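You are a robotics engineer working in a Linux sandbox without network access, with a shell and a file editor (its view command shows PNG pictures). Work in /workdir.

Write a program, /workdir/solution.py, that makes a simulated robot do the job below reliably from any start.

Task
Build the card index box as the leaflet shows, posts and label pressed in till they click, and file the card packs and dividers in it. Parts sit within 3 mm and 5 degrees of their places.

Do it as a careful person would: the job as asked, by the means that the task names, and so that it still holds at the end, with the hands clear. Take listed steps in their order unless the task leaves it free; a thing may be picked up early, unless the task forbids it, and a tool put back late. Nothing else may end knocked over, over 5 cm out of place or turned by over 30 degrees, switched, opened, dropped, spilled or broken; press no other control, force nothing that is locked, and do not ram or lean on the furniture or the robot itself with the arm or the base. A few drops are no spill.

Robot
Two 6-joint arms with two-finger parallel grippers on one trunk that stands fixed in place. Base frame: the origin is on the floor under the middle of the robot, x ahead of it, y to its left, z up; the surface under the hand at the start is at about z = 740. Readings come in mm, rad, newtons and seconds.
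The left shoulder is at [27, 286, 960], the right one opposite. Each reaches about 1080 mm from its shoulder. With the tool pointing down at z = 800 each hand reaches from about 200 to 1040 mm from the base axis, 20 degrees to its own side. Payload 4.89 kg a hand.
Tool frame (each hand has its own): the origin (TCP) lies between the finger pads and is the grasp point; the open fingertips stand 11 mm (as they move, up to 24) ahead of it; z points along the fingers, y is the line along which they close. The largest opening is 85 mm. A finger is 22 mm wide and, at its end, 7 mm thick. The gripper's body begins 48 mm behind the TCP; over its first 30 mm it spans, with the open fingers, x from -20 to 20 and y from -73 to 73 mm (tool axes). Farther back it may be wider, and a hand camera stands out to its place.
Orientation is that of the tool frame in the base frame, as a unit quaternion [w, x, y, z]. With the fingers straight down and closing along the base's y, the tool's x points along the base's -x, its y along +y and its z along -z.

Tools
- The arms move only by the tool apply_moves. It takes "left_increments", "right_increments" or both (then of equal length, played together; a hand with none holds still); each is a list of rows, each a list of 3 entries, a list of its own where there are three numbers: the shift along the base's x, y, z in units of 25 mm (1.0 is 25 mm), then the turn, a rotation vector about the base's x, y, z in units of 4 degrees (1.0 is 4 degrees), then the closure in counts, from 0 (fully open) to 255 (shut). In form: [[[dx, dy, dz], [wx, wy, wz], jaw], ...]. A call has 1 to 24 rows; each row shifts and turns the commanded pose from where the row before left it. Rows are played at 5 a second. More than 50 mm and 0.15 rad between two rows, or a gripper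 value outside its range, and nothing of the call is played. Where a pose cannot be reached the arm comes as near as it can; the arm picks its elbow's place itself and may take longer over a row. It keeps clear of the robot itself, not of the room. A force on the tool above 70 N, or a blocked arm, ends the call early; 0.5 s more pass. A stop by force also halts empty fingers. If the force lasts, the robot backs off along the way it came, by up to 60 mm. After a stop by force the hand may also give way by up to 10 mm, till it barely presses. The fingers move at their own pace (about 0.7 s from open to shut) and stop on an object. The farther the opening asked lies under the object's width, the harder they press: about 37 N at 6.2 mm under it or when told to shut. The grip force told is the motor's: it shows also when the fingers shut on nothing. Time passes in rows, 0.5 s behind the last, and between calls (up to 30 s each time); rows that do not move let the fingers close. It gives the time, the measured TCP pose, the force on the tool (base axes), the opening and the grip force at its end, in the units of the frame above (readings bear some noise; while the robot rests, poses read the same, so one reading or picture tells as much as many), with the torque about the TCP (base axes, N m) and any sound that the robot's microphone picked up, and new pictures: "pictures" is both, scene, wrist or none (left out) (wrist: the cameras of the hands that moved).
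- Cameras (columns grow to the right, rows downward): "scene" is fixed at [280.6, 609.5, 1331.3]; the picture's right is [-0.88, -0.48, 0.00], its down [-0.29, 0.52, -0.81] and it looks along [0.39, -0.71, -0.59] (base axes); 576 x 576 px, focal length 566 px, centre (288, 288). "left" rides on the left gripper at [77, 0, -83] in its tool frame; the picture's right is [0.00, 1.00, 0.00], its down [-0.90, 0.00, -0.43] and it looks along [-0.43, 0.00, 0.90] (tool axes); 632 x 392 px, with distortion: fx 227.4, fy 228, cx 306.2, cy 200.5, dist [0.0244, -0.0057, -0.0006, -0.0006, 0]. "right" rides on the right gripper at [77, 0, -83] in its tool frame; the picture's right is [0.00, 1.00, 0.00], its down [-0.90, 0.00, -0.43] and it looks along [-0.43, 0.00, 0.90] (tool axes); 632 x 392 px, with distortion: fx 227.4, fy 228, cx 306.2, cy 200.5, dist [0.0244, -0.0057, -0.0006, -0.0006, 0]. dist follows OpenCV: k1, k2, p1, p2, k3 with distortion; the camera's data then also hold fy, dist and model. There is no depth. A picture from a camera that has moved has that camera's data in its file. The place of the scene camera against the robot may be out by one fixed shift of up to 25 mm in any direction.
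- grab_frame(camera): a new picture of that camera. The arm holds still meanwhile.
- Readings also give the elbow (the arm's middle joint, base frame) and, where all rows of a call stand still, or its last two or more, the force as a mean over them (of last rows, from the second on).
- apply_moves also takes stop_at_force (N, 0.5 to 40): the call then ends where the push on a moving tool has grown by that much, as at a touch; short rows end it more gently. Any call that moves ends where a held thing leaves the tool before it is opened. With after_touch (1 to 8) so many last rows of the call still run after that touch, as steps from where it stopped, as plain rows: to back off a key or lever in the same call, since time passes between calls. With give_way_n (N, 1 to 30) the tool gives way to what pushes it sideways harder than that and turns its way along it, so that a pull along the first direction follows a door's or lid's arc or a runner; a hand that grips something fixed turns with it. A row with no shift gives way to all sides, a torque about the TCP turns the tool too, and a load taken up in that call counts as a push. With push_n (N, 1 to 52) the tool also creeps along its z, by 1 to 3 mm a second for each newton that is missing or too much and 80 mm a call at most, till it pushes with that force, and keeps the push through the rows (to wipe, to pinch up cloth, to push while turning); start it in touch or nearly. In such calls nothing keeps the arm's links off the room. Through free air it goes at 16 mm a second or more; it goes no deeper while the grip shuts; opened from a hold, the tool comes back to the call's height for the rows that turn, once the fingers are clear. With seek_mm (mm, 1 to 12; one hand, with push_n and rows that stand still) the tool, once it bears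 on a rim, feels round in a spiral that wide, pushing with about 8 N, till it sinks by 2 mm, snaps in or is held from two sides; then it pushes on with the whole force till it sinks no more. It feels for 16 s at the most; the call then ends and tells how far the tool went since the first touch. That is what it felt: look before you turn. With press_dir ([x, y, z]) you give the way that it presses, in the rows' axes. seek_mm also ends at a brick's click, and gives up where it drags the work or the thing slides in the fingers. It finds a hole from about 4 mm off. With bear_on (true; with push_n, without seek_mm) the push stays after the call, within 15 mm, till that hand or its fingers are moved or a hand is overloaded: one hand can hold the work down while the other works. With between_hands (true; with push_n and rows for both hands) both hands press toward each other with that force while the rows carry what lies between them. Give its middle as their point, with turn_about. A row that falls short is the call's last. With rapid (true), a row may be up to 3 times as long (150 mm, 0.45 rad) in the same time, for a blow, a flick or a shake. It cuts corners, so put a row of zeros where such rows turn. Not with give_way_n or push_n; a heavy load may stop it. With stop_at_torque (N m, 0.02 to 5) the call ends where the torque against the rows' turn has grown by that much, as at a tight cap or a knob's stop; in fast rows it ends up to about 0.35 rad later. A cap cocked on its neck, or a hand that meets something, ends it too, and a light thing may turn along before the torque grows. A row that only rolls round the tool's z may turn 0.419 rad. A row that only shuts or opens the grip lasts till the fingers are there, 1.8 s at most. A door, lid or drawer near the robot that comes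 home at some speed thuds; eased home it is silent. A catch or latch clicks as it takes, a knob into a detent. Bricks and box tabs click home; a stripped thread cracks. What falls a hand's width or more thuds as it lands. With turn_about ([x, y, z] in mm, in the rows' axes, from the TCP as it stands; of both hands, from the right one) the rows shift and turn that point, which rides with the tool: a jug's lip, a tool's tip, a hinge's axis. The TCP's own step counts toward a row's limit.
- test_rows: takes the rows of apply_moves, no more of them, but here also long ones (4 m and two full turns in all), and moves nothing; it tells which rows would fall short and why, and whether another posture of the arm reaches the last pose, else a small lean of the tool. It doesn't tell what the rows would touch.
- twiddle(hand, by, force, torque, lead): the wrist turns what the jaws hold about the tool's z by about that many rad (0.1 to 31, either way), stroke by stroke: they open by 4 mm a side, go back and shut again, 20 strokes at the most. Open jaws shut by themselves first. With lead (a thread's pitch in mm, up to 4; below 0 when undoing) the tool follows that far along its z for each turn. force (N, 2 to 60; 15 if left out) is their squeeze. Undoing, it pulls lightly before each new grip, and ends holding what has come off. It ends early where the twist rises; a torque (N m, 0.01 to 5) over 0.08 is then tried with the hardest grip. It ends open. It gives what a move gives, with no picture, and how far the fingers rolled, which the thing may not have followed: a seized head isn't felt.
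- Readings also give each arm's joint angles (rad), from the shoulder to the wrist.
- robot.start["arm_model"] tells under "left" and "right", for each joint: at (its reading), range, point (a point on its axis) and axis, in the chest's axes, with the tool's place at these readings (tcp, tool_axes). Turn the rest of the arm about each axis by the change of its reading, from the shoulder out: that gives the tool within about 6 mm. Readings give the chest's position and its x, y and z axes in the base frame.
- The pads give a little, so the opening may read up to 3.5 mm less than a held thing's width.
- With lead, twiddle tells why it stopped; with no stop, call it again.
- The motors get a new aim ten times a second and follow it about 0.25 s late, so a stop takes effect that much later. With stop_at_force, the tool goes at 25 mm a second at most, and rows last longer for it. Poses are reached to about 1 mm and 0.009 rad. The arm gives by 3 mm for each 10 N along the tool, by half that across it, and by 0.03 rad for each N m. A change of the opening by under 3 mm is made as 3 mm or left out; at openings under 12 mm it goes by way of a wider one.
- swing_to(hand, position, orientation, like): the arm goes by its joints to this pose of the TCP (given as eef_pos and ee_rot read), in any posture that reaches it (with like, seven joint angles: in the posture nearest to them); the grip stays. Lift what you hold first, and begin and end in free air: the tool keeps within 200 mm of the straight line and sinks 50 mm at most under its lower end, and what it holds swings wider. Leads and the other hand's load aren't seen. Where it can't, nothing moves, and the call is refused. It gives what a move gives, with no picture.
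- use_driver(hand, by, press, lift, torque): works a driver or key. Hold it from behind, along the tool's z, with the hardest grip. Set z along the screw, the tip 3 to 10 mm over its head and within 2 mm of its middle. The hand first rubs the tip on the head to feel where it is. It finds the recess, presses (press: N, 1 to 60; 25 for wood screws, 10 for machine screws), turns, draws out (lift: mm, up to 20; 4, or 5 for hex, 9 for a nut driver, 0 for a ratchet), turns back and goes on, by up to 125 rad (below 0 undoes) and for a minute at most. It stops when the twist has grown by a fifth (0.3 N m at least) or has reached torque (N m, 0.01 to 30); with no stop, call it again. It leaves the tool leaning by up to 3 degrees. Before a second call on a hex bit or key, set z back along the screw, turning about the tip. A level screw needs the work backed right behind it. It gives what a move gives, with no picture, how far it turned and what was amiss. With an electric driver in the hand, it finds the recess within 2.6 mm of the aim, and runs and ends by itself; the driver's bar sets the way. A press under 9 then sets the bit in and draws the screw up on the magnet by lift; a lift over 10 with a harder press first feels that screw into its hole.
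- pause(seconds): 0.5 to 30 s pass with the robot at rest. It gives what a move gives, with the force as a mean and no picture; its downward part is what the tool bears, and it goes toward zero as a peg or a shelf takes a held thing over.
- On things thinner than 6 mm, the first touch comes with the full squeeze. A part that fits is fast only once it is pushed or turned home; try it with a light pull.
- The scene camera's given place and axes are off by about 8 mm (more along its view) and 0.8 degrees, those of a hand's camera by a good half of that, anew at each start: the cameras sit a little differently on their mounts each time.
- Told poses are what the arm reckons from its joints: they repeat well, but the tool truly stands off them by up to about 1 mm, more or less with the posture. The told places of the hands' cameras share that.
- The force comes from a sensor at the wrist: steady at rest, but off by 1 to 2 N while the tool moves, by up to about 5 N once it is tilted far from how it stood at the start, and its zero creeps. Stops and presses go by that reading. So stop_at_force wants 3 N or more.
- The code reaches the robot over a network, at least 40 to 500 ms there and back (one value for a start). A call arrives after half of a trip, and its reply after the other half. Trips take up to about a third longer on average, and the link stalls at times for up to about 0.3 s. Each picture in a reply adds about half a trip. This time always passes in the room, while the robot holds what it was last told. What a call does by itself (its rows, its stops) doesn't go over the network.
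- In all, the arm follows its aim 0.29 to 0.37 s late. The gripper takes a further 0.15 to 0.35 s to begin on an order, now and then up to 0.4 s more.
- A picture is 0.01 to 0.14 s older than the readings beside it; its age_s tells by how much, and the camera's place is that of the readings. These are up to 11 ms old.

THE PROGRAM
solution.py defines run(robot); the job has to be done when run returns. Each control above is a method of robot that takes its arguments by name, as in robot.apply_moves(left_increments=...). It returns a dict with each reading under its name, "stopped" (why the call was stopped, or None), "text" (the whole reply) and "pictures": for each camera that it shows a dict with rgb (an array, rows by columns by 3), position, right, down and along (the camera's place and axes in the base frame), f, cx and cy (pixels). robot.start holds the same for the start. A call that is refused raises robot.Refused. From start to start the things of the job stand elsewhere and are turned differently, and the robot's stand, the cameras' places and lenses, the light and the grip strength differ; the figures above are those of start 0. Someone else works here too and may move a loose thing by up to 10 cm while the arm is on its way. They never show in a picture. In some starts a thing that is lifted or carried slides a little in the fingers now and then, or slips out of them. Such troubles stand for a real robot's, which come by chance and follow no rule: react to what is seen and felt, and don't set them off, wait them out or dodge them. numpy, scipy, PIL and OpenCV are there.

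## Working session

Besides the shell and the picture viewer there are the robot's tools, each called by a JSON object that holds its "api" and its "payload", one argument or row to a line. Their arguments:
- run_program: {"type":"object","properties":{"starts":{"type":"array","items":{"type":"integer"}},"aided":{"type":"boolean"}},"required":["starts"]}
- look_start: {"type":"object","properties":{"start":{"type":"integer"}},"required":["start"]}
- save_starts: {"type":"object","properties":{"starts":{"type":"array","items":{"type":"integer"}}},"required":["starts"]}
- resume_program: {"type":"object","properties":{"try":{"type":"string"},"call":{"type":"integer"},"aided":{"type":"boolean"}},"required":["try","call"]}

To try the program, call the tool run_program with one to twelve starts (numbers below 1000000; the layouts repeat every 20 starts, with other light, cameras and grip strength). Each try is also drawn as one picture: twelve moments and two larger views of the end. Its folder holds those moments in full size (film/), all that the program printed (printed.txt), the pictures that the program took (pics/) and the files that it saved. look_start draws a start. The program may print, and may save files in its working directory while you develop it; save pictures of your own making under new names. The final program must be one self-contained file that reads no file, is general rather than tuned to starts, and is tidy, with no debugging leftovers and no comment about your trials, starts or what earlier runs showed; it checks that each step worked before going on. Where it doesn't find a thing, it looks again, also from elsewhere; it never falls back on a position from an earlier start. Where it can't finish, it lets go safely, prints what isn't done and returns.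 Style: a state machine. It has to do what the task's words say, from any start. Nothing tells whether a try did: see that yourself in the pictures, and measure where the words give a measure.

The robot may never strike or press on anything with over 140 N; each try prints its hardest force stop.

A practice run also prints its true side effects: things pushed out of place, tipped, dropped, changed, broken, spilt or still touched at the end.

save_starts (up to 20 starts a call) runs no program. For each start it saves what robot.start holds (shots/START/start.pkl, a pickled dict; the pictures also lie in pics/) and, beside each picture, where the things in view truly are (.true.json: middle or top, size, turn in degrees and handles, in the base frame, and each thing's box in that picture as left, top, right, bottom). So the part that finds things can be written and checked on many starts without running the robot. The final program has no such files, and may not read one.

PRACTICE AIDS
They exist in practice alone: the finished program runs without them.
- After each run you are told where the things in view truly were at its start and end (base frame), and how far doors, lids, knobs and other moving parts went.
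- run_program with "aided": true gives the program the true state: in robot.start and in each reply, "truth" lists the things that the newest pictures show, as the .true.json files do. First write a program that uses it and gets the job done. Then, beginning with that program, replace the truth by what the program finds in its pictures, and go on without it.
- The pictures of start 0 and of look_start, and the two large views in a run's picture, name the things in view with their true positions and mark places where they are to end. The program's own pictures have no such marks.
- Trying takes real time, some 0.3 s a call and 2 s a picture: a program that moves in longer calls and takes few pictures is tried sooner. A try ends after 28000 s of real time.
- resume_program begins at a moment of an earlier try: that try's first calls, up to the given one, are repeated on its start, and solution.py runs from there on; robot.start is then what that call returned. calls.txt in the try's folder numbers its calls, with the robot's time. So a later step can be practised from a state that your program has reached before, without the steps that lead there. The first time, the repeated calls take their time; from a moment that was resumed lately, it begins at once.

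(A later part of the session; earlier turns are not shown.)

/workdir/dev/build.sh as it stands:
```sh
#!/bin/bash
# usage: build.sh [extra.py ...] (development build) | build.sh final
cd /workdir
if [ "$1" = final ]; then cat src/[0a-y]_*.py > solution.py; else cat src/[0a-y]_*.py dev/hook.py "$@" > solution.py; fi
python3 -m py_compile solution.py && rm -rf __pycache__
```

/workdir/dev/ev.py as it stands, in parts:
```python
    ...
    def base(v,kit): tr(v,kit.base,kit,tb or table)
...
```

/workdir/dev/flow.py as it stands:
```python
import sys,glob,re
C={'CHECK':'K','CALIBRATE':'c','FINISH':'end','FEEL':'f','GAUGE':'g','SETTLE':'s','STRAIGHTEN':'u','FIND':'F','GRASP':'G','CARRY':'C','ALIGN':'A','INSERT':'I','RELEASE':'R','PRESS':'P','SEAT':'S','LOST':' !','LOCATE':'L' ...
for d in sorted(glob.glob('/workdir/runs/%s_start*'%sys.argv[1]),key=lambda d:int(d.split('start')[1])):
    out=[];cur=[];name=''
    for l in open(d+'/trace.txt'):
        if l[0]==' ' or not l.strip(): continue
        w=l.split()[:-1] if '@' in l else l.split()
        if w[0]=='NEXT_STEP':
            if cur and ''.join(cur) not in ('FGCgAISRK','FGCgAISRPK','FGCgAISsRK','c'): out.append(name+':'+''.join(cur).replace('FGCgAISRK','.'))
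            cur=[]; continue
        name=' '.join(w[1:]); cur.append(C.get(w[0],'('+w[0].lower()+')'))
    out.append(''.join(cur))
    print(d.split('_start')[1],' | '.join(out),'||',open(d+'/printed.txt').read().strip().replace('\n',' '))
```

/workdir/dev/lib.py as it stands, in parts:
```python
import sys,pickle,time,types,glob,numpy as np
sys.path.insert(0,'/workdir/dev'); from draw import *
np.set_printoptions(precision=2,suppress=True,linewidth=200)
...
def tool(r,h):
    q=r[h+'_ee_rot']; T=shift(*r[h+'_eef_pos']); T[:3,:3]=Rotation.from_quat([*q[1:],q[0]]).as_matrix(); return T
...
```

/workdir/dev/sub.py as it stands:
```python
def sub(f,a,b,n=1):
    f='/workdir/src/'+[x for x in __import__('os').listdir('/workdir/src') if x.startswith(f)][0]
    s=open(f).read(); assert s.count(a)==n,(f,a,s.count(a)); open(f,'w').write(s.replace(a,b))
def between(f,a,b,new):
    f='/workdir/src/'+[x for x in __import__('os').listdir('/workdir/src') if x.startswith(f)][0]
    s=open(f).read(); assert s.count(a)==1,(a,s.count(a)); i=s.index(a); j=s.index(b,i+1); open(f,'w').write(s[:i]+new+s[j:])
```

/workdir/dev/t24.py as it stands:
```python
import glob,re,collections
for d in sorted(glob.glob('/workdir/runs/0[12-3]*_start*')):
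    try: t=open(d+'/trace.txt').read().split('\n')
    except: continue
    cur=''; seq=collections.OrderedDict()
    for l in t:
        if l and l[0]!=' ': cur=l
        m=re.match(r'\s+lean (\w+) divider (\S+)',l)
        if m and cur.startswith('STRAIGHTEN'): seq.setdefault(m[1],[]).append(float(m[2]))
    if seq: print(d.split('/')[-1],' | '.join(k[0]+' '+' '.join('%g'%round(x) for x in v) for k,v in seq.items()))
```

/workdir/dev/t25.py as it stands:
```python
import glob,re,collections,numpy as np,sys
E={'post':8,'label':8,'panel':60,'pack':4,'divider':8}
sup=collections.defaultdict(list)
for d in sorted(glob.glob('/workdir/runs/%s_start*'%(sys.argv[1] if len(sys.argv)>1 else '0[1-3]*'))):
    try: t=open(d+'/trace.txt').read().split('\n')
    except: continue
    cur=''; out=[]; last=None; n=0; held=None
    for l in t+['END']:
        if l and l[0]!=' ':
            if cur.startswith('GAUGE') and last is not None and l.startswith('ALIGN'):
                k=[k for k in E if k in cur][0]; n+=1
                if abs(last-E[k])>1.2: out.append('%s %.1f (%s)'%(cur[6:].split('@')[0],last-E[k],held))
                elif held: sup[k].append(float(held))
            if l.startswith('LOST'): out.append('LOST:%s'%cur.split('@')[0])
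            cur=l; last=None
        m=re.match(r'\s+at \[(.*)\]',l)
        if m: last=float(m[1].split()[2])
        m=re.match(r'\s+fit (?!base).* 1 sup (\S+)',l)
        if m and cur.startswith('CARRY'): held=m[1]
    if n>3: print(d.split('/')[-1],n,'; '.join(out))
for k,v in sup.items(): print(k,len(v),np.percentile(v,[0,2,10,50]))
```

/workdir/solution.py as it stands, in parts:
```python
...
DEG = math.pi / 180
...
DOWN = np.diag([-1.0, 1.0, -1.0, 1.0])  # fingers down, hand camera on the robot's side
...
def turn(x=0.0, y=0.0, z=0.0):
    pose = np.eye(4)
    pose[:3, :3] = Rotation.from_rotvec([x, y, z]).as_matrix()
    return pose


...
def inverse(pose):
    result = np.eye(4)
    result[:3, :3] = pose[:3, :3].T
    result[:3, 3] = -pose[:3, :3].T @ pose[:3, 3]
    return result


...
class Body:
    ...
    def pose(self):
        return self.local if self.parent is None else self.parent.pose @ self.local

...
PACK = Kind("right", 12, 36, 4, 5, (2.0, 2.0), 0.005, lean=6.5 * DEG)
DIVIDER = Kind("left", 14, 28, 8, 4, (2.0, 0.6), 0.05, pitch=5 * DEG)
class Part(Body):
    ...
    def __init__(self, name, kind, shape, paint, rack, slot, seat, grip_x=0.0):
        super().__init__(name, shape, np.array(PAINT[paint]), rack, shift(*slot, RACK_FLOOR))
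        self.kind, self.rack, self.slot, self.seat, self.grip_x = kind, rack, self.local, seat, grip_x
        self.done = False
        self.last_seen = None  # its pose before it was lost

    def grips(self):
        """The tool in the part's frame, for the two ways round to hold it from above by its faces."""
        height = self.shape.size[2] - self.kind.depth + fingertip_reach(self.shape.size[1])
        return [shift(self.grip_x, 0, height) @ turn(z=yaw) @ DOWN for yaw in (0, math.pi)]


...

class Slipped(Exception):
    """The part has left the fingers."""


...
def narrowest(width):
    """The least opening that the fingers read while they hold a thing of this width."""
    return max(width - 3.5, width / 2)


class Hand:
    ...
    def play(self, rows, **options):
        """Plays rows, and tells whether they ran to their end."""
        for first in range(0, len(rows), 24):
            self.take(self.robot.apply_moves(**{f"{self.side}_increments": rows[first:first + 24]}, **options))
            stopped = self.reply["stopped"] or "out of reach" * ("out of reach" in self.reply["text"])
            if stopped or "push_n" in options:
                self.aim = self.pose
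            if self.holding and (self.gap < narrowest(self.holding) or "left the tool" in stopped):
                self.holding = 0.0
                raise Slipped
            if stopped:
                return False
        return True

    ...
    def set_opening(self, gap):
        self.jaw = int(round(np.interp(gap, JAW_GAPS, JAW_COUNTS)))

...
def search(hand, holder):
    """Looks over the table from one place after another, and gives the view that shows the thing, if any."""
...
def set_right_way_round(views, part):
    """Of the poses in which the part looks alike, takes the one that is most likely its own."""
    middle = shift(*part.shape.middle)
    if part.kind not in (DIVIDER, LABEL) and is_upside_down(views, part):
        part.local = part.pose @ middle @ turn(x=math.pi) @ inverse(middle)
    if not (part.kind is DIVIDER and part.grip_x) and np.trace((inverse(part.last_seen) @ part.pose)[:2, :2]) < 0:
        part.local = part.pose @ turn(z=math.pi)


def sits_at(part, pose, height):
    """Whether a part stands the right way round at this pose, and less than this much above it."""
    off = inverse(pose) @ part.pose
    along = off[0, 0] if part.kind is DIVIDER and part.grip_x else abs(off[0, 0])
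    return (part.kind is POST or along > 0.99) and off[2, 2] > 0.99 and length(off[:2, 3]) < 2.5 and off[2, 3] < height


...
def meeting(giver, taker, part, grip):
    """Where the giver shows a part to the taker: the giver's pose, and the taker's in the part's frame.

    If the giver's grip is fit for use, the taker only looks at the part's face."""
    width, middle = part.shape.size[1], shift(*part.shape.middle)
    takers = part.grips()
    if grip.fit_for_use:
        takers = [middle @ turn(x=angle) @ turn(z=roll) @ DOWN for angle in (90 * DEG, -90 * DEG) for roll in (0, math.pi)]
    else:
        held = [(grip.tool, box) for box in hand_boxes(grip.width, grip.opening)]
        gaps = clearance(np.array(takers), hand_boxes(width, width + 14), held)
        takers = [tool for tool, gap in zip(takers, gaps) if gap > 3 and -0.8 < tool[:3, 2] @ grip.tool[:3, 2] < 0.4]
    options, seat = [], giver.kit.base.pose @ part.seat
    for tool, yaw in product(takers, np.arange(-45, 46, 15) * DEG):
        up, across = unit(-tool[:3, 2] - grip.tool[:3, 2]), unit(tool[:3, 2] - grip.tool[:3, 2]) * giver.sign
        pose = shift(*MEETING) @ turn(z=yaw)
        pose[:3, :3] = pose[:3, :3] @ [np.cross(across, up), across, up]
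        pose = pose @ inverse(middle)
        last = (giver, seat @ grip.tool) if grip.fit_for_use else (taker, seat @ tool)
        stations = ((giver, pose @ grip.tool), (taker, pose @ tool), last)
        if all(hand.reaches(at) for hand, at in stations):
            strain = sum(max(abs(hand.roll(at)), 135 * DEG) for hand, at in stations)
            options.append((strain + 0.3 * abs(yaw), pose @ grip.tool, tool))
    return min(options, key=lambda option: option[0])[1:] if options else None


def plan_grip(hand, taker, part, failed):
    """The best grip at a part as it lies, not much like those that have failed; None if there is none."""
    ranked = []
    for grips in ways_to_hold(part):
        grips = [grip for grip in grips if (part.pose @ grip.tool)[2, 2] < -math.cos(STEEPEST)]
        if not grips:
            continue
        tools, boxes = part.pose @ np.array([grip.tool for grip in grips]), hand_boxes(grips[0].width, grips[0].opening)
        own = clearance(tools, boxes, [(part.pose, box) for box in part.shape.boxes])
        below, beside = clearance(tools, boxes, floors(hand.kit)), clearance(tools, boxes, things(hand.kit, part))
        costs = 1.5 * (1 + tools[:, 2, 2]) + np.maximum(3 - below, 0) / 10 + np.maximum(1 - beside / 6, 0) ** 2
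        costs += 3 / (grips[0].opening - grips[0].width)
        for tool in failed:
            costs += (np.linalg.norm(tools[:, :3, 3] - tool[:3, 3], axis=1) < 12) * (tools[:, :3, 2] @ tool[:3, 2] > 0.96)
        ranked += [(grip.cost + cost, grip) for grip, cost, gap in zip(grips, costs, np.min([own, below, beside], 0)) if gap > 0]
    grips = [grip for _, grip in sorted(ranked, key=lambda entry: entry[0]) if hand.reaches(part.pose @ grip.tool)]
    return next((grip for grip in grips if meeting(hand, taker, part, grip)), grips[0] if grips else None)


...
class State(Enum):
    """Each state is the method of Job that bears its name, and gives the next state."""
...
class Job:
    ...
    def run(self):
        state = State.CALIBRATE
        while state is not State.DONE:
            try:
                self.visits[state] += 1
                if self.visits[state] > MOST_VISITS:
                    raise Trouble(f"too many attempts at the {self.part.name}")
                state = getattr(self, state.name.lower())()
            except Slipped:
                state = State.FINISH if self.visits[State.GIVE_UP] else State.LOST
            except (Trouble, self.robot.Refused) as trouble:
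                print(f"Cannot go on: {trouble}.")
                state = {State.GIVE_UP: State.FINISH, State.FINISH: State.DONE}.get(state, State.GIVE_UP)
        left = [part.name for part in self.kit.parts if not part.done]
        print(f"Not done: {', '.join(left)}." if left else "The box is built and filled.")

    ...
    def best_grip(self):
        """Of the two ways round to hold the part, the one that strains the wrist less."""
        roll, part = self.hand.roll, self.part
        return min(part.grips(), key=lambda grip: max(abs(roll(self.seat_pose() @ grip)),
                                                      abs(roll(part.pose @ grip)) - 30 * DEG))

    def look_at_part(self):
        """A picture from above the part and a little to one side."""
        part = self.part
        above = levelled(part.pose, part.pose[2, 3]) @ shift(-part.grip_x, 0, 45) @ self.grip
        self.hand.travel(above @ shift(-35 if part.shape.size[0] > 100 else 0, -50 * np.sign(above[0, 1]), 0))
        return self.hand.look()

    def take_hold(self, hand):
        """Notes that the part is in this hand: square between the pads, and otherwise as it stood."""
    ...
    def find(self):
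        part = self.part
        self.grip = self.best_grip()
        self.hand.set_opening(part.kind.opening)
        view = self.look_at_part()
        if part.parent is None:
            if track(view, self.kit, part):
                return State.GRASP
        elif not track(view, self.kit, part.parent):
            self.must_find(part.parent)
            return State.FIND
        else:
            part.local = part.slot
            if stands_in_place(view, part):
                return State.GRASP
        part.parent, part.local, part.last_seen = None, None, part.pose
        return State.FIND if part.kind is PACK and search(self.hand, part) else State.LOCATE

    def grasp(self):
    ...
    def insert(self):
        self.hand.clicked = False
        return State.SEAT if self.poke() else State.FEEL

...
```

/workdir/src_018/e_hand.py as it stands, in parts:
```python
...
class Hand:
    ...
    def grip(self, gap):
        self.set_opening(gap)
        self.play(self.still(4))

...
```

```bash
cd /workdir/dev; cat > /tmp/e1.py <<'EOF'
import sys; sys.path.insert(0,'/workdir/dev')
from sub import *
sub('e_','''            if self.holding and (self.gap < narrowest(self.holding) or "left the tool" in stopped):
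''','''            if "left the tool" in stopped or (self.holding and self.gap < narrowest(self.holding)):
''')
sub('e_','''class Slipped(Exception):
    """The part has left the fingers."""''','''class Slipped(Exception):
    """The part has left the fingers of either hand."""''')
sub('i_','''                state = State.FINISH if self.visits[State.GIVE_UP] else State.LOST
''','''                state = State.FINISH if self.visits[State.GIVE_UP] else State.CHECK if self.part.done else State.LOST
''')
sub('i_','''        part = self.part
        part.parent, part.local, part.last_seen, part.done = None, None, part.pose, False
        for hand in''','''        self.part.lose()
        for hand in''')
sub('i_','''        part.parent, part.local, part.last_seen = None, None, part.pose
        return State.FIND if part.kind is PACK and search(self.hand, part) else State.LOCATE
''','''        part.lose()
        return State.FIND if part.kind is PACK and search(self.hand, part) else State.LOCATE
''')
sub('d_','''    def grips(self):
''','''    def lose(self):
        if self.known:
            self.last_seen = self.pose
        self.parent, self.local, self.done = None, None, False

    def face_like(self, pose):
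        """Of its two faces, if they look alike, takes as its front the one that is so at this pose."""
        if not self.is_handed and np.trace((inverse(pose) @ self.pose)[:2, :2]) < 0:
            self.local = self.local @ turn(z=math.pi)

    def grips(self):
''')
sub('d_','''        self.done = False
        self.last_seen''','''        self.is_handed = kind is DIVIDER and grip_x != 0  # its tab tells its front from its back
        self.done = False
        self.last_seen''')
sub('g_','''    if not (part.kind is DIVIDER and part.grip_x) and np.trace((inverse(part.last_seen) @ part.pose)[:2, :2]) < 0:
        part.local = part.pose @ turn(z=math.pi)
''','''    part.face_like(part.last_seen)
''')
sub('g_','''off[0, 0] if part.kind is DIVIDER and part.grip_x else abs(off[0, 0])''','''off[0, 0] if part.is_handed else abs(off[0, 0])''')
sub('i_','''        part = self.part
        self.grip = self.best_grip()
        self.hand.set_opening(part.kind.opening)
        view = self.look_at_part()
        if part.parent is None:''','''        part = self.part
        part.face_like(part.rack.pose)
        self.grip = self.best_grip()
        self.hand.set_opening(part.kind.opening)
        view = self.look_at_part()
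        if part.parent is None:''')
sub('h_','''        takers = [middle @ turn(x=angle) @ turn(z=roll) @ DOWN for angle in (90 * DEG, -90 * DEG) for roll in (0, math.pi)]
''','''        takers = [middle @ turn(x=side * 90 * DEG) @ turn(z=roll) @ DOWN for side in (1, -1) for roll in (0, math.pi)]
''')
sub('h_','''            costs += (np.linalg.norm(tools[:, :3, 3] - tool[:3, 3], axis=1) < 12) * (tools[:, :3, 2] @ tool[:3, 2] > 0.96)
        ranked += [(grip.cost + cost, grip) for grip, cost, gap in zip(grips, costs, np.min([own, below, beside], 0)) if gap > 0]
''','''            near = np.linalg.norm(tools[:, :3, 3] - tool[:3, 3], axis=1) < 12
            costs += near & (tools[:, :3, 2] @ tool[:3, 2] > 0.96)
        gaps = np.min([own, below, beside], 0)
        ranked += [(grip.cost + cost, grip) for grip, cost, gap in zip(grips, costs, gaps) if gap > 0]
''')
EOF
python3 /tmp/e1.py; cat > /workdir/src/0_header.py <<'EOF'
"""Builds the card index box, and files the card packs and dividers in it.

The leaflet's order is kept: the four posts, the label holder, the long and the short panels, and
then, from the back to the front, each card pack with the divider before it.  The right hand
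fetches from the card rack, the left hand from the panel rack.

The job is a state machine (class Job).  Each part goes through

    FIND - GRASP - CARRY - GAUGE - ALIGN - INSERT - (FEEL) - SEAT - RELEASE - (PRESS) - CHECK

A part that is not where it should be, or that leaves the fingers, goes through

    LOST - LOCATE - (DRAG) - PICK_UP - SHOW - (HAND_OVER) - CARRY

Things are found by fitting the edges of their shapes to the pictures of the hand cameras, which
are first calibrated on the box's base.  Heights and seats are checked by touch, and posts and
label by their click.
"""

EOF
cd /workdir; dev/build.sh final; awk 'length>120{print FILENAME": "FNR": "length}' src/*.py; python3 -m pyflakes solution.py 2>&1 | head; wc solution.py; dev/build.sh
```

```text
python3.13: No module named pyflakes
 1989 11427 93087 solution.py
```

```bash
cd /workdir; grep -n -A8 "def lost" src/i_job.py; cp -r src src_036
```

```text
409:    def lost(self):
410-        self.part.lose()
411-        for hand in (self.other(self.hand), self.hand):
412-            hand.let_go()
413-        self.other(self.hand).park()
414-        self.note_shaking(DIVIDER, PACK)
415-        return State.LOCATE
416-
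417-    def locate(self):
```

{"api": "run_program", "payload": {
  "starts": [200,203,207,209,212,216]
}}

```text
start 200: the program ran to its end; ended at 1519 s after 685 calls; force stops 0; side effects: none; picture: runs/037_start200/film.png
truly, at the start (base frame, mm): index box base middle [601.0, 23.0, 748.0], turned -134.0 degrees; long box panel middle [530.0, 255.0, 775.0], turned -90.0 degrees; short box panel middle [572.0, 255.0, 775.0], turned -90.0 degrees; long box panel middle [614.0, 255.0, 775.0], turned -90.0 degrees; short box panel middle [656.0, 255.0, 775.0], turned -90.0 degrees; red divider middle [695.0, 255.0, 795.0], turned -90.0 degrees; blue divider middle [737.0, 255.0, 795.0], turned -90.0 degrees; green divider middle [779.0, 255.0, 795.0], turned -90.0 degrees; pink card pack middle [769.0, -215.0, 784.0], turned -90.0 degrees; blue card pack middle [713.0, -215.0, 784.0], turned -90.0 degrees; green card pack middle [657.0, -215.0, 784.0], turned -90.0 degrees; grooved corner post middle [595.0, -149.0, 780.0], turned -90.0 degrees; grooved corner post middle [595.0, -193.0, 780.0], turned -90.0 degrees; grooved corner post middle [595.0, -237.0, 780.0], turned -90.0 degrees; grooved corner post middle [595.0, -281.0, 780.0], turned -90.0 degrees; brass label holder middle [537.0, -215.0, 763.0], turned -90.0 degrees
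truly, at the end (base frame, mm): index box base middle [600.0, 22.0, 748.0], turned -135.0 degrees; long box panel middle [649.0, -27.0, 785.0], turned -135.0 degrees; short box panel middle [658.0, 70.0, 785.0], turned -45.0 degrees; long box panel middle [562.0, 60.0, 785.0], turned -135.0 degrees; short box panel middle [552.0, -36.0, 785.0], turned 135.0 degrees; red divider middle [570.0, 53.0, 797.0], turned -135.0 degrees; blue divider middle [595.0, 27.0, 797.0], turned -135.0 degrees; green divider middle [621.0, 1.0, 797.0], turned -135.0 degrees; pink card pack middle [582.0, 39.0, 792.0], turned -136.0 degrees; blue card pack middle [608.0, 14.0, 790.0], turned -135.0 degrees; green card pack middle [634.0, -11.0, 790.0], turned -135.0 degrees; grooved corner post middle [702.0, 26.0, 782.0], turned -136.0 degrees; grooved corner post middle [596.0, -80.0, 782.0], turned -135.0 degrees; grooved corner post middle [615.0, 114.0, 782.0], turned -135.0 degrees; grooved corner post middle [509.0, 8.0, 782.0], turned -135.0 degrees; brass label holder middle [548.0, 75.0, 765.0], turned -135.0 degrees
The box is built and filled.
cpu 66 s, 685 calls, 111 looks

start 203: the program ran to its end; ended at 1352 s after 677 calls; force stops 0; side effects: none; picture: runs/037_start203/film.png
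truly, at the start (base frame, mm): index box base middle [655.0, 27.0, 748.0], turned -140.0 degrees; long box panel middle [530.0, 255.0, 775.0], turned -90.0 degrees; short box panel middle [572.0, 255.0, 775.0], turned -90.0 degrees; long box panel middle [614.0, 255.0, 775.0], turned -90.0 degrees; short box panel middle [656.0, 255.0, 775.0], turned -90.0 degrees; red divider middle [695.0, 255.0, 795.0], turned -90.0 degrees; blue divider middle [737.0, 255.0, 795.0], turned -90.0 degrees; green divider middle [779.0, 255.0, 795.0], turned -90.0 degrees; pink card pack middle [769.0, -215.0, 784.0], turned -90.0 degrees; blue card pack middle [776.0, -312.0, 778.0], turned -180.0 degrees; green card pack middle [657.0, -215.0, 784.0], turned -90.0 degrees; grooved corner post middle [595.0, -149.0, 780.0], turned -90.0 degrees; grooved corner post middle [595.0, -193.0, 780.0], turned -90.0 degrees; grooved corner post middle [595.0, -237.0, 780.0], turned -90.0 degrees; grooved corner post middle [595.0, -281.0, 780.0], turned -90.0 degrees; brass label holder middle [537.0, -215.0, 763.0], turned -90.0 degrees
truly, at the end (base frame, mm): index box base middle [655.0, 27.0, 748.0], turned -140.0 degrees; long box panel middle [700.0, -27.0, 785.0], turned -140.0 degrees; short box panel middle [718.0, 69.0, 785.0], turned -50.0 degrees; long box panel middle [621.0, 69.0, 785.0], turned -140.0 degrees; short box panel middle [603.0, -27.0, 785.0], turned 130.0 degrees; red divider middle [628.0, 60.0, 797.0], turned -141.0 degrees; blue divider middle [651.0, 32.0, 797.0], turned -141.0 degrees; green divider middle [674.0, 4.0, 797.0], turned -141.0 degrees; pink card pack middle [640.0, 46.0, 790.0], turned -141.0 degrees; blue card pack middle [662.0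, 18.0, 790.0], turned -140.0 degrees; green card pack middle [686.0, -10.0, 790.0], turned -141.0 degrees; grooved corner post middle [758.0, 21.0, 782.0], turned -141.0 degrees; grooved corner post middle [642.0, -75.0, 782.0], turned -140.0 degrees; grooved corner post middle [678.0, 117.0, 782.0], turned -140.0 degrees; grooved corner post middle [563.0, 21.0, 782.0], turned -140.0 degrees; brass label holder middle [608.0, 84.0, 765.0], turned -141.0 degrees
The box is built and filled.
cpu 62 s, 677 calls, 110 looks

start 207: the program ran to its end; ended at 1281 s after 626 calls; force stops 0; side effects: none; picture: runs/037_start207/film.png
truly, at the start (base frame, mm): index box base middle [717.0, -81.0, 748.0], turned -117.0 degrees; long box panel middle [580.0, 155.0, 775.0], turned -90.0 degrees; short box panel middle [622.0, 155.0, 775.0], turned -90.0 degrees; long box panel middle [664.0, 155.0, 775.0], turned -90.0 degrees; short box panel middle [706.0, 155.0, 775.0], turned -90.0 degrees; red divider middle [745.0, 155.0, 795.0], turned -90.0 degrees; blue divider middle [787.0, 155.0, 795.0], turned -90.0 degrees; green divider middle [829.0, 155.0, 795.0], turned -90.0 degrees; pink card pack middle [819.0, -315.0, 784.0], turned -90.0 degrees; blue card pack middle [763.0, -315.0, 784.0], turned -90.0 degrees; green card pack middle [707.0, -315.0, 784.0], turned -90.0 degrees; grooved corner post middle [645.0, -249.0, 780.0], turned -90.0 degrees; grooved corner post middle [645.0, -293.0, 780.0], turned -90.0 degrees; grooved corner post middle [645.0, -337.0, 780.0], turned -90.0 degrees; grooved corner post middle [645.0, -381.0, 780.0], turned -90.0 degrees; brass label holder middle [587.0, -315.0, 763.0], turned -90.0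 degrees
truly, at the end (base frame, mm): index box base middle [715.0, -80.0, 748.0], turned -118.0 degrees; long box panel middle [777.0, -113.0, 785.0], turned -118.0 degrees; short box panel middle [757.0, -18.0, 785.0], turned -27.0 degrees; long box panel middle [667.0, -55.0, 785.0], turned -118.0 degrees; short box panel middle [687.0, -150.0, 785.0], turned 153.0 degrees; red divider middle [677.0, -60.0, 797.0], turned -118.0 degrees; blue divider middle [709.0, -78.0, 797.0], turned -118.0 degrees; green divider middle [741.0, -94.0, 797.0], turned -118.0 degrees; pink card pack middle [693.0, -70.0, 790.0], turned -117.0 degrees; blue card pack middle [725.0, -85.0, 790.0], turned -118.0 degrees; green card pack middle [758.0, -102.0, 790.0], turned -118.0 degrees; grooved corner post middle [812.0, -46.0, 782.0], turned -118.0 degrees; grooved corner post middle [742.0, -179.0, 782.0], turned -118.0 degrees; grooved corner post middle [702.0, 11.0, 782.0], turned -118.0 degrees; grooved corner post middle [632.0, -122.0, 782.0], turned -118.0 degrees; brass label holder middle [649.0, -46.0, 765.0], turned -118.0 degrees
The box is built and filled.
cpu 55 s, 626 calls, 102 looks

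start 209: the program ran to its end; ended at 1842 s after 850 calls; force stops 0; side effects: none; picture: runs/037_start209/film.png
truly, at the start (base frame, mm): index box base middle [634.0, -2.0, 748.0], turned -99.0 degrees; long box panel middle [530.0, 255.0, 775.0], turned -90.0 degrees; short box panel middle [572.0, 255.0, 775.0], turned -90.0 degrees; long box panel middle [614.0, 255.0, 775.0], turned -90.0 degrees; short box panel middle [656.0, 255.0, 775.0], turned -90.0 degrees; red divider middle [695.0, 255.0, 795.0], turned -90.0 degrees; blue divider middle [737.0, 255.0, 795.0], turned -90.0 degrees; green divider middle [779.0, 255.0, 795.0], turned -90.0 degrees; pink card pack middle [769.0, -215.0, 784.0], turned -90.0 degrees; blue card pack middle [713.0, -215.0, 784.0], turned -90.0 degrees; green card pack middle [657.0, -215.0, 784.0], turned -90.0 degrees; grooved corner post middle [595.0, -149.0, 780.0], turned -90.0 degrees; grooved corner post middle [595.0, -193.0, 780.0], turned -90.0 degrees; grooved corner post middle [595.0, -237.0, 780.0], turned -90.0 degrees; grooved corner post middle [595.0, -281.0, 780.0], turned -90.0 degrees; brass label holder middle [537.0, -215.0, 763.0], turned -90.0 degrees
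truly, at the end (base frame, mm): index box base middle [635.0, -5.0, 748.0], turned -98.0 degrees; long box panel middle [704.0, -15.0, 785.0], turned -98.0 degrees; short box panel middle [654.0, 68.0, 785.0], turned -8.0 degrees; long box panel middle [581.0, 3.0, 785.0], turned -98.0 degrees; short box panel middle [633.0, -80.0, 785.0], turned 172.0 degrees; red divider middle [593.0, 2.0, 797.0], turned -98.0 degrees; blue divider middle [629.0, -5.0, 797.0], turned -98.0 degrees; green divider middle [665.0, -9.0, 797.0], turned -98.0 degrees; pink card pack middle [611.0, -2.0, 790.0], turned -98.0 degrees; blue card pack middle [646.0, -7.0, 790.0], turned -98.0 degrees; green card pack middle [682.0, -12.0, 790.0], turned -98.0 degrees; grooved corner post middle [715.0, 60.0, 782.0], turned -98.0 degrees; grooved corner post middle [694.0, -89.0, 782.0], turned -98.0 degrees; grooved corner post middle [592.0, 77.0, 782.0], turned -98.0 degrees; grooved corner post middle [571.0, -72.0, 782.0], turned -98.0 degrees; brass label holder middle [562.0, 5.0, 765.0], turned -98.0 degrees
The box is built and filled.
cpu 80 s, 850 calls, 132 looks

start 212: the program ran to its end; ended at 1373 s after 591 calls; force stops 0; side effects: none; picture: runs/037_start212/film.png
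truly, at the start (base frame, mm): index box base middle [644.0, 3.0, 748.0], turned 20.0 degrees; long box panel middle [530.0, 255.0, 775.0], turned -90.0 degrees; short box panel middle [572.0, 255.0, 775.0], turned -90.0 degrees; long box panel middle [614.0, 255.0, 775.0], turned -90.0 degrees; short box panel middle [656.0, 255.0, 775.0], turned -90.0 degrees; red divider middle [695.0, 255.0, 795.0], turned -90.0 degrees; blue divider middle [737.0, 255.0, 795.0], turned -90.0 degrees; green divider middle [779.0, 255.0, 795.0], turned -90.0 degrees; pink card pack middle [770.0, -240.0, 784.0], turned -95.0 degrees; blue card pack middle [714.0, -235.0, 784.0], turned -95.0 degrees; green card pack middle [659.0, -230.0, 784.0], turned -95.0 degrees; grooved corner post middle [603.0, -159.0, 780.0], turned -95.0 degrees; grooved corner post middle [599.0, -203.0, 780.0], turned -95.0 degrees; grooved corner post middle [595.0, -247.0, 780.0], turned -95.0 degrees; grooved corner post middle [591.0, -291.0, 780.0], turned -95.0 degrees; brass label holder middle [539.0, -220.0, 763.0], turned -95.0 degrees
truly, at the end (base frame, mm): index box base middle [644.0, 3.0, 748.0], turned 20.0 degrees; long box panel middle [620.0, 69.0, 785.0], turned 20.0 degrees; short box panel middle [571.0, -15.0, 785.0], turned 110.0 degrees; long box panel middle [662.0, -48.0, 785.0], turned 20.0 degrees; short box panel middle [711.0, 36.0, 785.0], turned -70.0 degrees; red divider middle [658.0, -37.0, 797.0], turned 20.0 degrees; blue divider middle [647.0, -3.0, 797.0], turned 20.0 degrees; green divider middle [633.0, 32.0, 797.0], turned 20.0 degrees; pink card pack middle [653.0, -20.0, 790.0], turned 20.0 degrees; blue card pack middle [640.0, 14.0, 790.0],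 turned 20.0 degrees; green card pack middle [628.0, 48.0, 790.0], turned 20.0 degrees; grooved corner post middle [549.0, 43.0, 782.0], turned 20.0 degrees; grooved corner post middle [690.0, 94.0, 782.0], turned 20.0 degrees; grooved corner post middle [592.0, -74.0, 782.0], turned 20.0 degrees; grooved corner post middle [733.0, -22.0, 782.0], turned 20.0 degrees; brass label holder middle [669.0, -67.0, 765.0], turned 20.0 degrees
The box is built and filled.
cpu 51 s, 591 calls, 99 looks

start 216: the program ran to its end; ended at 1272 s after 571 calls; force stops 0; side effects: none; picture: runs/037_start216/film.png
truly, at the start (base frame, mm): index box base middle [665.0, 19.0, 748.0], turned -88.0 degrees; long box panel middle [530.0, 255.0, 775.0], turned -90.0 degrees; short box panel middle [572.0, 255.0, 775.0], turned -90.0 degrees; long box panel middle [614.0, 255.0, 775.0], turned -90.0 degrees; short box panel middle [656.0, 255.0, 775.0], turned -90.0 degrees; red divider middle [695.0, 255.0, 795.0], turned -90.0 degrees; blue divider middle [737.0, 255.0, 795.0], turned -90.0 degrees; green divider middle [779.0, 255.0, 795.0], turned -90.0 degrees; pink card pack middle [769.0, -215.0, 784.0], turned -90.0 degrees; blue card pack middle [675.0, -320.0, 778.0], turned -178.0 degrees; green card pack middle [657.0, -215.0, 784.0], turned -90.0 degrees; grooved corner post middle [595.0, -149.0, 780.0], turned -90.0 degrees; grooved corner post middle [595.0, -193.0, 780.0], turned -90.0 degrees; grooved corner post middle [595.0, -237.0, 780.0], turned -90.0 degrees; grooved corner post middle [595.0, -281.0, 780.0], turned -90.0 degrees; brass label holder middle [537.0, -215.0, 763.0], turned -90.0 degrees
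truly, at the end (base frame, mm): index box base middle [665.0, 18.0, 748.0], turned -88.0 degrees; long box panel middle [735.0, 21.0, 785.0], turned -88.0 degrees; short box panel middle [670.0, 93.0, 785.0], turned 2.0 degrees; long box panel middle [611.0, 16.0, 785.0], turned -88.0 degrees; short box panel middle [675.0, -57.0, 785.0], turned -178.0 degrees; red divider middle [622.0, 17.0, 797.0], turned -88.0 degrees; blue divider middle [658.0, 17.0, 797.0], turned -88.0 degrees; green divider middle [694.0, 18.0, 797.0], turned -88.0 degrees; pink card pack middle [640.0, 18.0, 790.0], turned -88.0 degrees; blue card pack middle [677.0, 18.0, 790.0], turned -88.0 degrees; green card pack middle [713.0, 19.0, 790.0], turned -88.0 degrees; grooved corner post middle [732.0, 95.0, 782.0], turned -88.0 degrees; grooved corner post middle [737.0, -55.0, 782.0], turned -88.0 degrees; grooved corner post middle [608.0, 91.0, 782.0], turned -88.0 degrees; grooved corner post middle [613.0, -59.0, 782.0], turned -87.0 degrees; brass label holder middle [591.0, 15.0, 765.0], turned -88.0 degrees
The box is built and filled.
cpu 55 s, 571 calls, 103 looks
```

```bash
cd /workdir; python3 dev/flow.py 037; ls runs/037_start200; cd dev; python3 t24.py 037 2>&1 | grep 037; python3 t25.py '037*' 2>&1 | tail -30
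```

```text
200 post 2:FGCgAIfSRPK | post 4:FGCgAIfSRPK | front panel:FGCgAIfSRK | green divider:.uuu | blue divider:.uu | pink pack:FGC !LpwCgAISsRK | red divider:.uuu | blue divider:(review)Kuuuuu | red divider:(review)Ku | blue pack:(review)K | green divider:(review)Kuu | red divider:(review)Ku | blue divider:(review)Ku | green pack:(review)K | (review)end || The box is built and filled. cpu 66 s, 685 calls, 111 looks
203 post 4:FGCgAIfSRPK | green divider:.uu | blue pack:FFGCgAISsRK | blue divider:.uu | red divider:.uuuuuuu | blue divider:(review)Kuu | red divider:(review)Ku | green divider:(review)Kuu | red divider:(review)Ku | blue divider:(review)Kuu | red divider:(review)Ku | green divider:(review)Ku | (review)end || The box is built and filled. cpu 62 s, 677 calls, 110 looks
207 post 1:FGCgAIfSRPK | post 4:FGCgAIfSRPK | back panel:FGCgAIfSRK | left panel:FGCgAIfSRK | green divider:FGCgAIfSRKuu | blue divider:.uu | red divider:.uu | blue divider:(review)Kuu | red divider:(review)Kuuu | blue divider:(review)Ku | green divider:(review)Kuu | red divider:(review)Ku | blue divider:(review)Ku | (review)end || The box is built and filled. cpu 55 s, 626 calls, 102 looks
209 post 3:FGCgAIfSRPK | right panel:FGCgAIfSRK | green divider:.uu | blue divider:.uu | red divider:.u | blue divider:(review)Ku | green divider:(review)Kuuu | red divider:(review)Kuuu | blue divider:(review)Ku | green divider:(review)Kuu | red divider:(review)Kuu | blue divider:(review)Ku | green divider:(review)Kuu | red divider:(review)Kuu | blue divider:(review)Ku | green divider:(review)Kuu | red divider:(review)Kuuuu | blue divider:(review)Ku | green divider:(review)Kuu | red divider:(review)Kuu | blue divider:(review)Ku | green divider:(review)Ku | (review)end || The box is built and filled. cpu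 80 s, 850 calls, 132 looks
212 post 1:FGCgAIfSRPK | green divider:.uuuu | blue divider:.uu | red divider:.uu | blue divider:(review)Kuu | red divider:(review)Ku | green divider:(review)Kuu | red divider:(review)Ku | blue divider:(review)Ku | (review)end || The box is built and filled. cpu 51 s, 591 calls, 99 looks
216 post 1:FGCgAIfSRPK | post 2:FGCgAIfSRPK | post 3:FGCgAIfSRPK | post 4:FGCgAIfSRPK | green divider:.uu | blue pack:FFGCgAISsRK | blue divider:.uu | red divider:.uu | blue divider:(review)Kuu | red divider:(review)Ku | green divider:(review)Kuu | red divider:(review)Ku | blue divider:(review)Ku | (review)end || The box is built and filled. cpu 55 s, 571 calls, 103 looks
calls.txt
film
film.png
log.pkl
pics
printed.txt
solution.py
start.pkl
states.pkl
texts.txt
trace.txt
037_start200 g 4 -6 0 2 0 | b -6 0 4 -4 4 4 0 0 | r -6 -6 0 0 0
037_start203 g -6 0 5 0 0 | b -6 0 4 1 -4 0 | r -7 2 -7 -7 -6 -7 0 0 0 0
037_start207 g 4 0 4 0 | b -6 0 4 0 0 0 | r 4 0 2 -6 0 0
037_start209 g -6 0 4 -3 0 -4 0 -4 0 -4 0 -5 1 1 | b 4 0 0 0 0 0 0 0 | r 0 4 4 1 -6 0 -6 0 -6 4 -6 0 -6 0
037_start212 g 4 4 -6 0 4 1 | b 4 0 4 -1 -1 | r -6 0 0 -1
037_start216 g 2 0 4 -1 | b -6 0 4 -1 -1 | r -6 0 0 0
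037_start200 15 post 1  1.8 (0.92); label holder  2.9 (0.80); blue divider  2.7 (0.90); LOST:CARRY pink pack ; pink pack  6.5 (0.43)
037_start203 15 
037_start207 15 pink pack  3.7 (0.72)
037_start209 15 
037_start212 15 
037_start216 15 
post 23 [0.56  0.56  0.642 0.78 ]
panel 24 [0.41   0.4284 0.507  0.765 ]
pack 16 [0.56  0.569 0.6   0.82 ]
divider 17 [0.53   0.5972 0.758  0.87  ]
label 5 [0.36  0.376 0.44  0.57 ]
```

```bash
cd /workdir; awk '/^FIND pink/{p=1} /^FIND red/{p=0} p' runs/037_start200/trace.txt | cut -c1-200 | head -120
```

```text
FIND pink pack @448
   #449 t1022 r 18  [ 718.8 -179.2  879.5] e [-0.39  0.85  0.65] F [0.6 0.2 0.8] T [-0.02  0.07  0.03] gap 36.3 0.1  
   #450 t1023 r 1  [ 718.6 -179.2  879.4] e [-0.59  0.85  0.55] F [0.6 0.  1.3] T [0.   0.09 0.03] gap 36.3 0.0  
    look 75
      fit card rack 2 sup 0.83 [ 0.05  0.05  0.02 -0.   -0.   -0.01]
      fit card rack 2 sup 0.83 [ 0.05  0.05  0.02 -0.   -0.   -0.01]
      fit pink pack 1 sup 0.97 [-0.11  0.21 -0.    0.06 -0.   -0.12]
    present pink pack find True 0.97 0.68
GRASP pink pack @450
   #451 t1025 r 4  [ 768.7 -257.4  878.8] e [-0.58 -0.33 -0.14] F [0.  1.  0.5] T [-0.11 -0.01  0.  ] gap 36.3 0.1  
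   #452 t1028 r 9 {'stop_at_force': 8} [ 768.5 -257.7  833.6] e [-0.78 -0.63 -0.34] F [0.2 0.5 0.9] T [-0.05  0.01  0.02] gap 36.3 0.0  
   #453 t1030 r 4  [ 768.5 -257.7  833.8] e [-0.78 -0.63 -0.14] F [0.4 0.9 0.7] T [-0.16  0.06  0.01] gap 22.1 37.2  
   #454 t1032 r 4  [ 768.5 -257.9  853.2] e [-0.78 -0.83 -0.74] F [ 0.1  0.6 -1.6] T [-0.13  0.    0.02] gap 22.1 37.1  
CARRY pink pack @454
   #455 t1033 r 14  [ 768.3 -257.6  891.1] e [ 231.85 -283.22  -67.57] F [0.3 0.  0. ] T [0.04 0.03 0.01] gap 11.5 0.0 stopped in row 2 (right hand): the held thing left the tool; {'stopped in row 2 (
LOST pink pack @455
   #456 t1035 l 5  [ 598.5  419.7 1170. ] e [-1.5 -0.3  0. ] F [-0.5 -0.6 -0.4] T [ 0.08 -0.06 -0.02] gap 27.9 0.1  
   #457 t1037 r 5  [ 768.6 -257.5  941.6] e [ 0.44 -0.04  0.5 ] F [-0.1  0.6 -0.3] T [-0.06 -0.03  0.  ] gap 14.5 0.1  
   #458 t1038 l 2  [ 599.3  420.  1120.1] e [-0.7  0.   0.1] F [-0.6 -0.7 -0.5] T [ 0.11 -0.08  0.01] gap 27.9 0.0  
LOCATE pink pack @458
   #459 t1042 r 16  [ 821.7 -217.   953.2] e [-0.14  0.09  0.1 ] F [0.  0.5 0.9] T [-0.03 -0.06  0.04] gap 85.3 0.0  
   #460 t1044 r 1  [ 821.7 -216.9  953.5] e [-0.14  0.19  0.4 ] F [-0.2  0.5  1.1] T [-0.04 -0.09  0.05] gap 85.3 0.0  
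    look 76
   #461 t1045 r 4  [ 745.7 -216.8  958.8] e [ 0.08  0.29 -0.25] F [0.8 0.2 0.3] T [0.   0.1  0.01] gap 85.3 0.1  
   #462 t1046 r 1  [ 745.7 -216.7  958.7] e [ 0.08  0.39 -0.35] F [0.8 0.3 0.4] T [-0.02  0.11  0.  ] gap 85.3 0.0  
    look 77
   #463 t1048 r 4  [ 788.8 -296.6  942.2] e [0.24 0.37 0.5 ] F [ 0.3  1.7 -1.4] T [-0.14  0.05  0.07] gap 85.3 0.0  
   #464 t1050 r 1  [ 788.9 -296.7  941.9] e [0.34 0.27 0.2 ] F [ 0.2  1.8 -1.3] T [-0.14  0.03  0.05] gap 85.3 0.1  
    look 78
   #465 t1052 r 7  [ 787.4 -136.4  943.3] e [-1.01  0.46 -0.12] F [0.7 0.5 2.1] T [ 0.1   0.03 -0.04] gap 85.3 0.1  
   #466 t1053 r 1  [ 787.4 -136.3  943.4] e [-1.01  0.56 -0.02] F [0.7 0.6 2.3] T [ 0.1   0.03 -0.04] gap 85.3 0.0  
    look 79
      fit base 8 sup 0.68 [ 2.16  2.23  0.    0.   -0.    1.41]
      fit base 8 sup 0.69 [ 2.17  2.24  0.    0.   -0.    1.42]
      fit card rack 1 sup 0.58 [ 0.33 -0.6   0.   -0.   -0.   -0.03]
      fit card rack 1 sup 0.58 [ 0.33 -0.6   0.   -0.   -0.   -0.03]
      fit panel rack 1 sup 0.73 [-0.03  0.79 -0.   -0.    0.   -0.31]
      fit panel rack 1 sup 0.73 [-0.03  0.79 -0.   -0.    0.   -0.31]
    located (array([ 768.88, -222.3 ,  787.91]), array([0.07, 0.  , 1.  ]), 'sup 0.97')
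PICK_UP pink pack @466
    plan USE o34 d12 tip [42.  0. 64.] tilt 4 clr 63.4 54.1 at [ 768.1  -260.77  840.6 ]
   #467 t1067 r 18  [ 769.  -257.2  889.6] e [ 0.85  0.14 -0.89] F [0.4 1.  1.3] T [-0.09  0.03  0.01] gap 33.6 0.2  
   #468 t1069 r 3  [ 768.9 -257.1  889.7] e [ 0.75  0.24 -0.79] F [0.6 0.8 1. ] T [-0.07  0.07  0.01] gap 33.6 0.0  
   #469 t1071 r 3 {'stop_at_force': 6} [ 769.  -259.4  861.7] e [ 0.88 -0.14 -0.85] F [0.  1.  1.5] T [-0.11 -0.02  0.03] gap 33.6 0.1  
   #470 t1072 r 1  [ 769.  -259.3  861.8] e [ 0.88 -0.04 -0.75] F [0.3 0.9 1.2] T [-0.08  0.03  0.04] gap 33.6 0.1  
   #471 t1073 r 1  [ 767.6 -258.9  862.8] e [ 0.36  0.32 -0.51] F [0.6 0.6 0.6] T [-0.05  0.08  0.  ] gap 33.6 0.0  
   #472 t1074 r 1  [ 769.  -259.2  863. ] e [ 1.24  0.38 -0.06] F [0.5 0.3 1. ] T [-0.01  0.05  0.01] gap 33.6 0.1  
   #473 t1075 r 1  [ 767.9 -260.2  861.6] e [ 1.03 -0.56 -1.01] F [-0.2  0.6  0.8] T [-0.06 -0.05  0.01] gap 33.6 0.2  
   #474 t1079 r 13 {'stop_at_force': 4} [ 767.8 -260.4  837.3] e [ 0.95  0.94 -0.52] F [0.4 0.2 1.1] T [0.01 0.04 0.  ] gap 33.6 0.0  
   #475 t1080 r 1  [ 767.9 -260.4  837.5] e [ 1.05  0.93 -0.47] F [0.4 0.7 1.2] T [-0.06  0.02  0.  ] gap 33.6 0.1  
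   #476 t1082 r 4  [ 767.8 -260.4  837.5] e [ 0.95  0.93 -0.47] F [0.4 0.4 1.3] T [ 0.06  0.02 -0.01] gap 22.1 37.8  
   #477 t1085 r 7 {'stop_at_force': 10} [ 767.5 -260.7  862.2] e [ 0.65  0.63 -0.77] F [ 0.6  0.5 -1.4] T [-0.11  0.08  0.  ] gap 22.1 37.3  
   #478 t1086 r 3  [ 767.6 -260.8  862.5] e [ 0.75  0.53 -0.47] F [ 0.3  0.5 -1.4] T [-0.1   0.03  0.  ] gap 22.1 37.1  
SHOW pink pack @478
   #479 t1091 r 21  [483.  -34.8 934.8] e [ 1.    0.51 -0.51] F [ 0.9  1.6 -4.3] T [0.09 0.03 0.15] gap 22.1 37.5  
   #480 t1096 l 14  [440.4 104.3 937.9] e [-0.81 -0.2   0.46] F [ 0.1  1.3 -1.1] T [-0.26  0.04  0.  ] gap 84.8 0.2  
   #481 t1097 l 1  [440.5 104.6 937.7] e [-0.71  0.1   0.26] F [-0.3  1.2 -1.1] T [-0.26 -0.01  0.04] gap 84.8 0.1  
    look 80
   #482 t1099 l 2  [441.2  69.3 971.8] e [-0.25  0.16 -0.99] F [ 0.1  1.5 -1.7] T [-0.37  0.05 -0.01] gap 84.8 0.0  
   #483 t1100 l 1  [441.1  69.4 971.7] e [-0.35  0.26 -1.09] F [ 0.1  1.7 -1.6] T [-0.37  0.05 -0.01] gap 84.8 0.0  
    look 81
   #484 t1101 l 2  [ 441.    33.2 1008.4] e [-0.69 -0.58  0.27] F [-0.1  1.  -1.6] T [-0.31  0.02  0.01] gap 84.8 0.0  
   #485 t1102 l 1  [ 441.2   33.6 1008.2] e [-0.49 -0.18  0.07] F [ 0.   1.2 -1.8] T [-0.34  0.04 -0.01] gap 84.8 0.0  
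    look 82
    in hand True sup 0.95 [ 0.94  0.14  0.14 -0.5  -0.06 -0.16]
   #486 t1108 l 15  [ 599.5  420.  1119.6] e [-0.5  0.  -0.4] F [-0.4 -1.1 -0.1] T [ 0.16 -0.07 -0.01] gap 84.8 0.0  
CARRY pink pack @486
   #487 t1114 r 24  [538.1  22.1 955.3] e [ 1.26  1.22 -0.66] F [-0.1  0.2 -0.5] T [-0.03  0.04  0.01] gap 22.1 37.4  
   #488 t1115 r 1  [538.2  22.  955.4] e [ 1.36  1.12 -0.56] F [ 0.1  0.1 -0.8] T [-0.03  0.05  0.01] gap 22.1 37.2  
    look 83
      fit pink pack 1 sup 0.43 [-0.46  0.01 -0.03  0.   -0.04  0.  ]
      fit base 8 sup 0.83 [-2.27 -2.06 -0.06  0.   -0.   -1.54]
      fit base 8 sup 0.83 [-2.28 -2.06 -0.06  0.   -0.   -1.54]
GAUGE pink pack @488
   #489 t1120 r 10 {'stop_at_force': 5} [539.7  21.5 856.5] e [-0.96  0.29 -0.41] F [ 0.7  0.2 -0.7] T [-0.04  0.15  0.01] gap 22.1 37.5  
   #490 t1122 r 2  [541.3  21.  852.6] e [-0.46  0.49 -0.66] F [ 0.5  0.4 -0.6] T [-0.07  0.13  0.01] gap 22.1 37.4  
    at [-0.5  -6.28 15.05  6.56  0.13  0.04]
   #491 t1125 r 22 {'stop_at_force': 4} [541.9  20.2 847.9] e [-1.09  0.89  9.6 ] F [ 0.6 -0.2 -0.1] T [ 0.08 -0.03 -0.01] gap 22.1 37.6 stopped in row 12 (right hand): touch; the commanded pose no {'
    at [-0.68 -5.17 10.51  6.65  0.34  0.04]
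ALIGN pink pack @491
   #492 t1126 r 2  [544.7  17.6 855.8] e [-0.3   0.03 -0.26] F [ 0.8  0.2 -1.9] T [-0.04  0.15  0.  ] gap 22.1 37.4  
   #493 t1127 r 1  [544.7  17.5 855.4] e [-0.3  -0.07 -0.66] F [ 0.3  0.3 -1.8] T [-0.05  0.09  0.  ] gap 22.1 37.5  
    look 84
      fit pink pack 1 sup 0.42 [ 0.42  0.03  0.05  0.    0.07 -0.01]
      fit base 8 sup 0.58 [ 0.57  0.26 -0.11  0.   -0.    0.28]
      fit base 8 sup 0.58 [ 0.58  0.26 -0.11  0.   -0.    0.28]
  -> off seat [ 0.09 -1.43 12.77  6.37 -0.29 -0.24]
INSERT pink pack @493
   #494 t1129 r 2  [546.3  16.3 850.4] e [ 0.18 -0.53  0.14] F [ 0.6  0.6 -0.9] T [-0.08  0.14  0.  ] gap 22.1 37.3  
   #495 t1130 r 2  [545.6  16.5 849.6] e [ 0.04 -0.74 -0.36] F [ 0.5  0.3 -1.3] T [-0.06  0.11  0.  ] gap 22.1 37.3  
    at [ 0.25  0.16  5.49  6.43 -0.09 -0.14]
   #496 t1133 r 10 {'stop_at_force': 5} [546.3  15.6 844.1] e [ 0.19 -1.07  1.09] F [-1.  -0.3  2.4] T [ 0.09 -0.11  0.01] gap 22.1 37.5  
    at [-0.2   1.4   0.26  6.45  0.27 -0.24]
SEAT pink pack @496
    at [-0.2   1.4   0.26  6.45  0.27 -0.24]
   #497 t1135 r 3 {'stop_at_force': 7} [546.8  16.  843.6] e [ 0.51 -0.5   2.83] F [-1.8 -0.2  4.6] T [ 0.25 -0.21  0.07] gap 22.1 37.0  
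    at [-1.31  1.17 -0.02  6.33  0.57 -0.14]
SETTLE pink pack @497
   #498 t1136 r 1  [546.8  15.9 843.4] e [ 0.51 -0.6   2.63] F [-1.7 -0.9  5.4] T [ 0.24 -0.2   0.04] gap 22.1 37.2  
    look 85
      fit base 8 sup 0.63 [-0.11 -0.24 -0.13  0.   -0.    0.  ]
      fit base 8 sup 0.63 [-0.11 -0.24 -0.13  0.   -0.    0.  ]
   #499 t1138 r 3  [546.3  17.2 843.7] e [ 0.78 -1.22 -0.63] F [-0.6 -2.4  5.7] T [ 0.18 -0.36 -0.12] gap 22.1 36.6  
   #500 t1139 r 2  [545.9  18.7 843.7] e [ 1.16 -0.94 -1.27] F [ 0.9 -2.1  3.3] T [ 0.18 -0.28 -0.14] gap 22.1 37.7  
RELEASE pink pack @500
   #501 t1142 r 4  [545.6  18.6 843.3] e [ 0.86 -1.04 -1.67] F [0.7 0.2 0.8] T [-0.02  0.06  0.  ] gap 26.5 0.6  
   #502 t1144 r 4  [542.9  20.4 859.7] e [-0.39 -0.67 -3.15] F [0.7 0.1 0. ] T [0.01 0.1  0.  ] gap 26.5 0.0  
  -> off seat [0. 0. 0. 0. 0. 0.]
CHECK pink pack @502
   #503 t1147 r 8  [522.3  49.  881.9] e [-0.06 -0.76 -2.9 ] F [0.1 0.6 0.6] T [-0.05  0.    0.02] gap 36.3 0.0  
   #504 t1148 r 1  [522.3  49.  882.1] e [-0.06 -0.76 -2.7 ] F [-0.1  0.7  0.3] T [-0.07 -0.02  0.02] gap 36.3 0.1  
    look 86
      fit base 9 sup 0.61 [-0.07  0.26 -0.07 -0.   -0.   -0.15]
      fit base 9 sup 0.61 [-0.07  0.26 -0.07 -0.   -0.   -0.15]
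      fit pink pack 1 sup 0.51 [ 1.19  0.49 -0.   -0.19 -0.    0.02]
    present pink pack check True 0.51 0.69
  -> off seat [0. 0. 0. 0. 0. 0.]
NEXT_STEP pink pack @504
   #505 t1154 r 24  [ 599.7 -420.8 1119.1] e [-0.3 -0.8 -0.9] F [0.6 0.9 0.3] T [-0.09  0.09  0.01] gap 36.3 0.0  
   #506 t1156 r 1  [ 599.6 -420.5 1119.1] e [-0.4 -0.5 -0.9] F [0.2 0.5 0.4] T [-0.05  0.03  0.02] gap 36.3 0.0  
```

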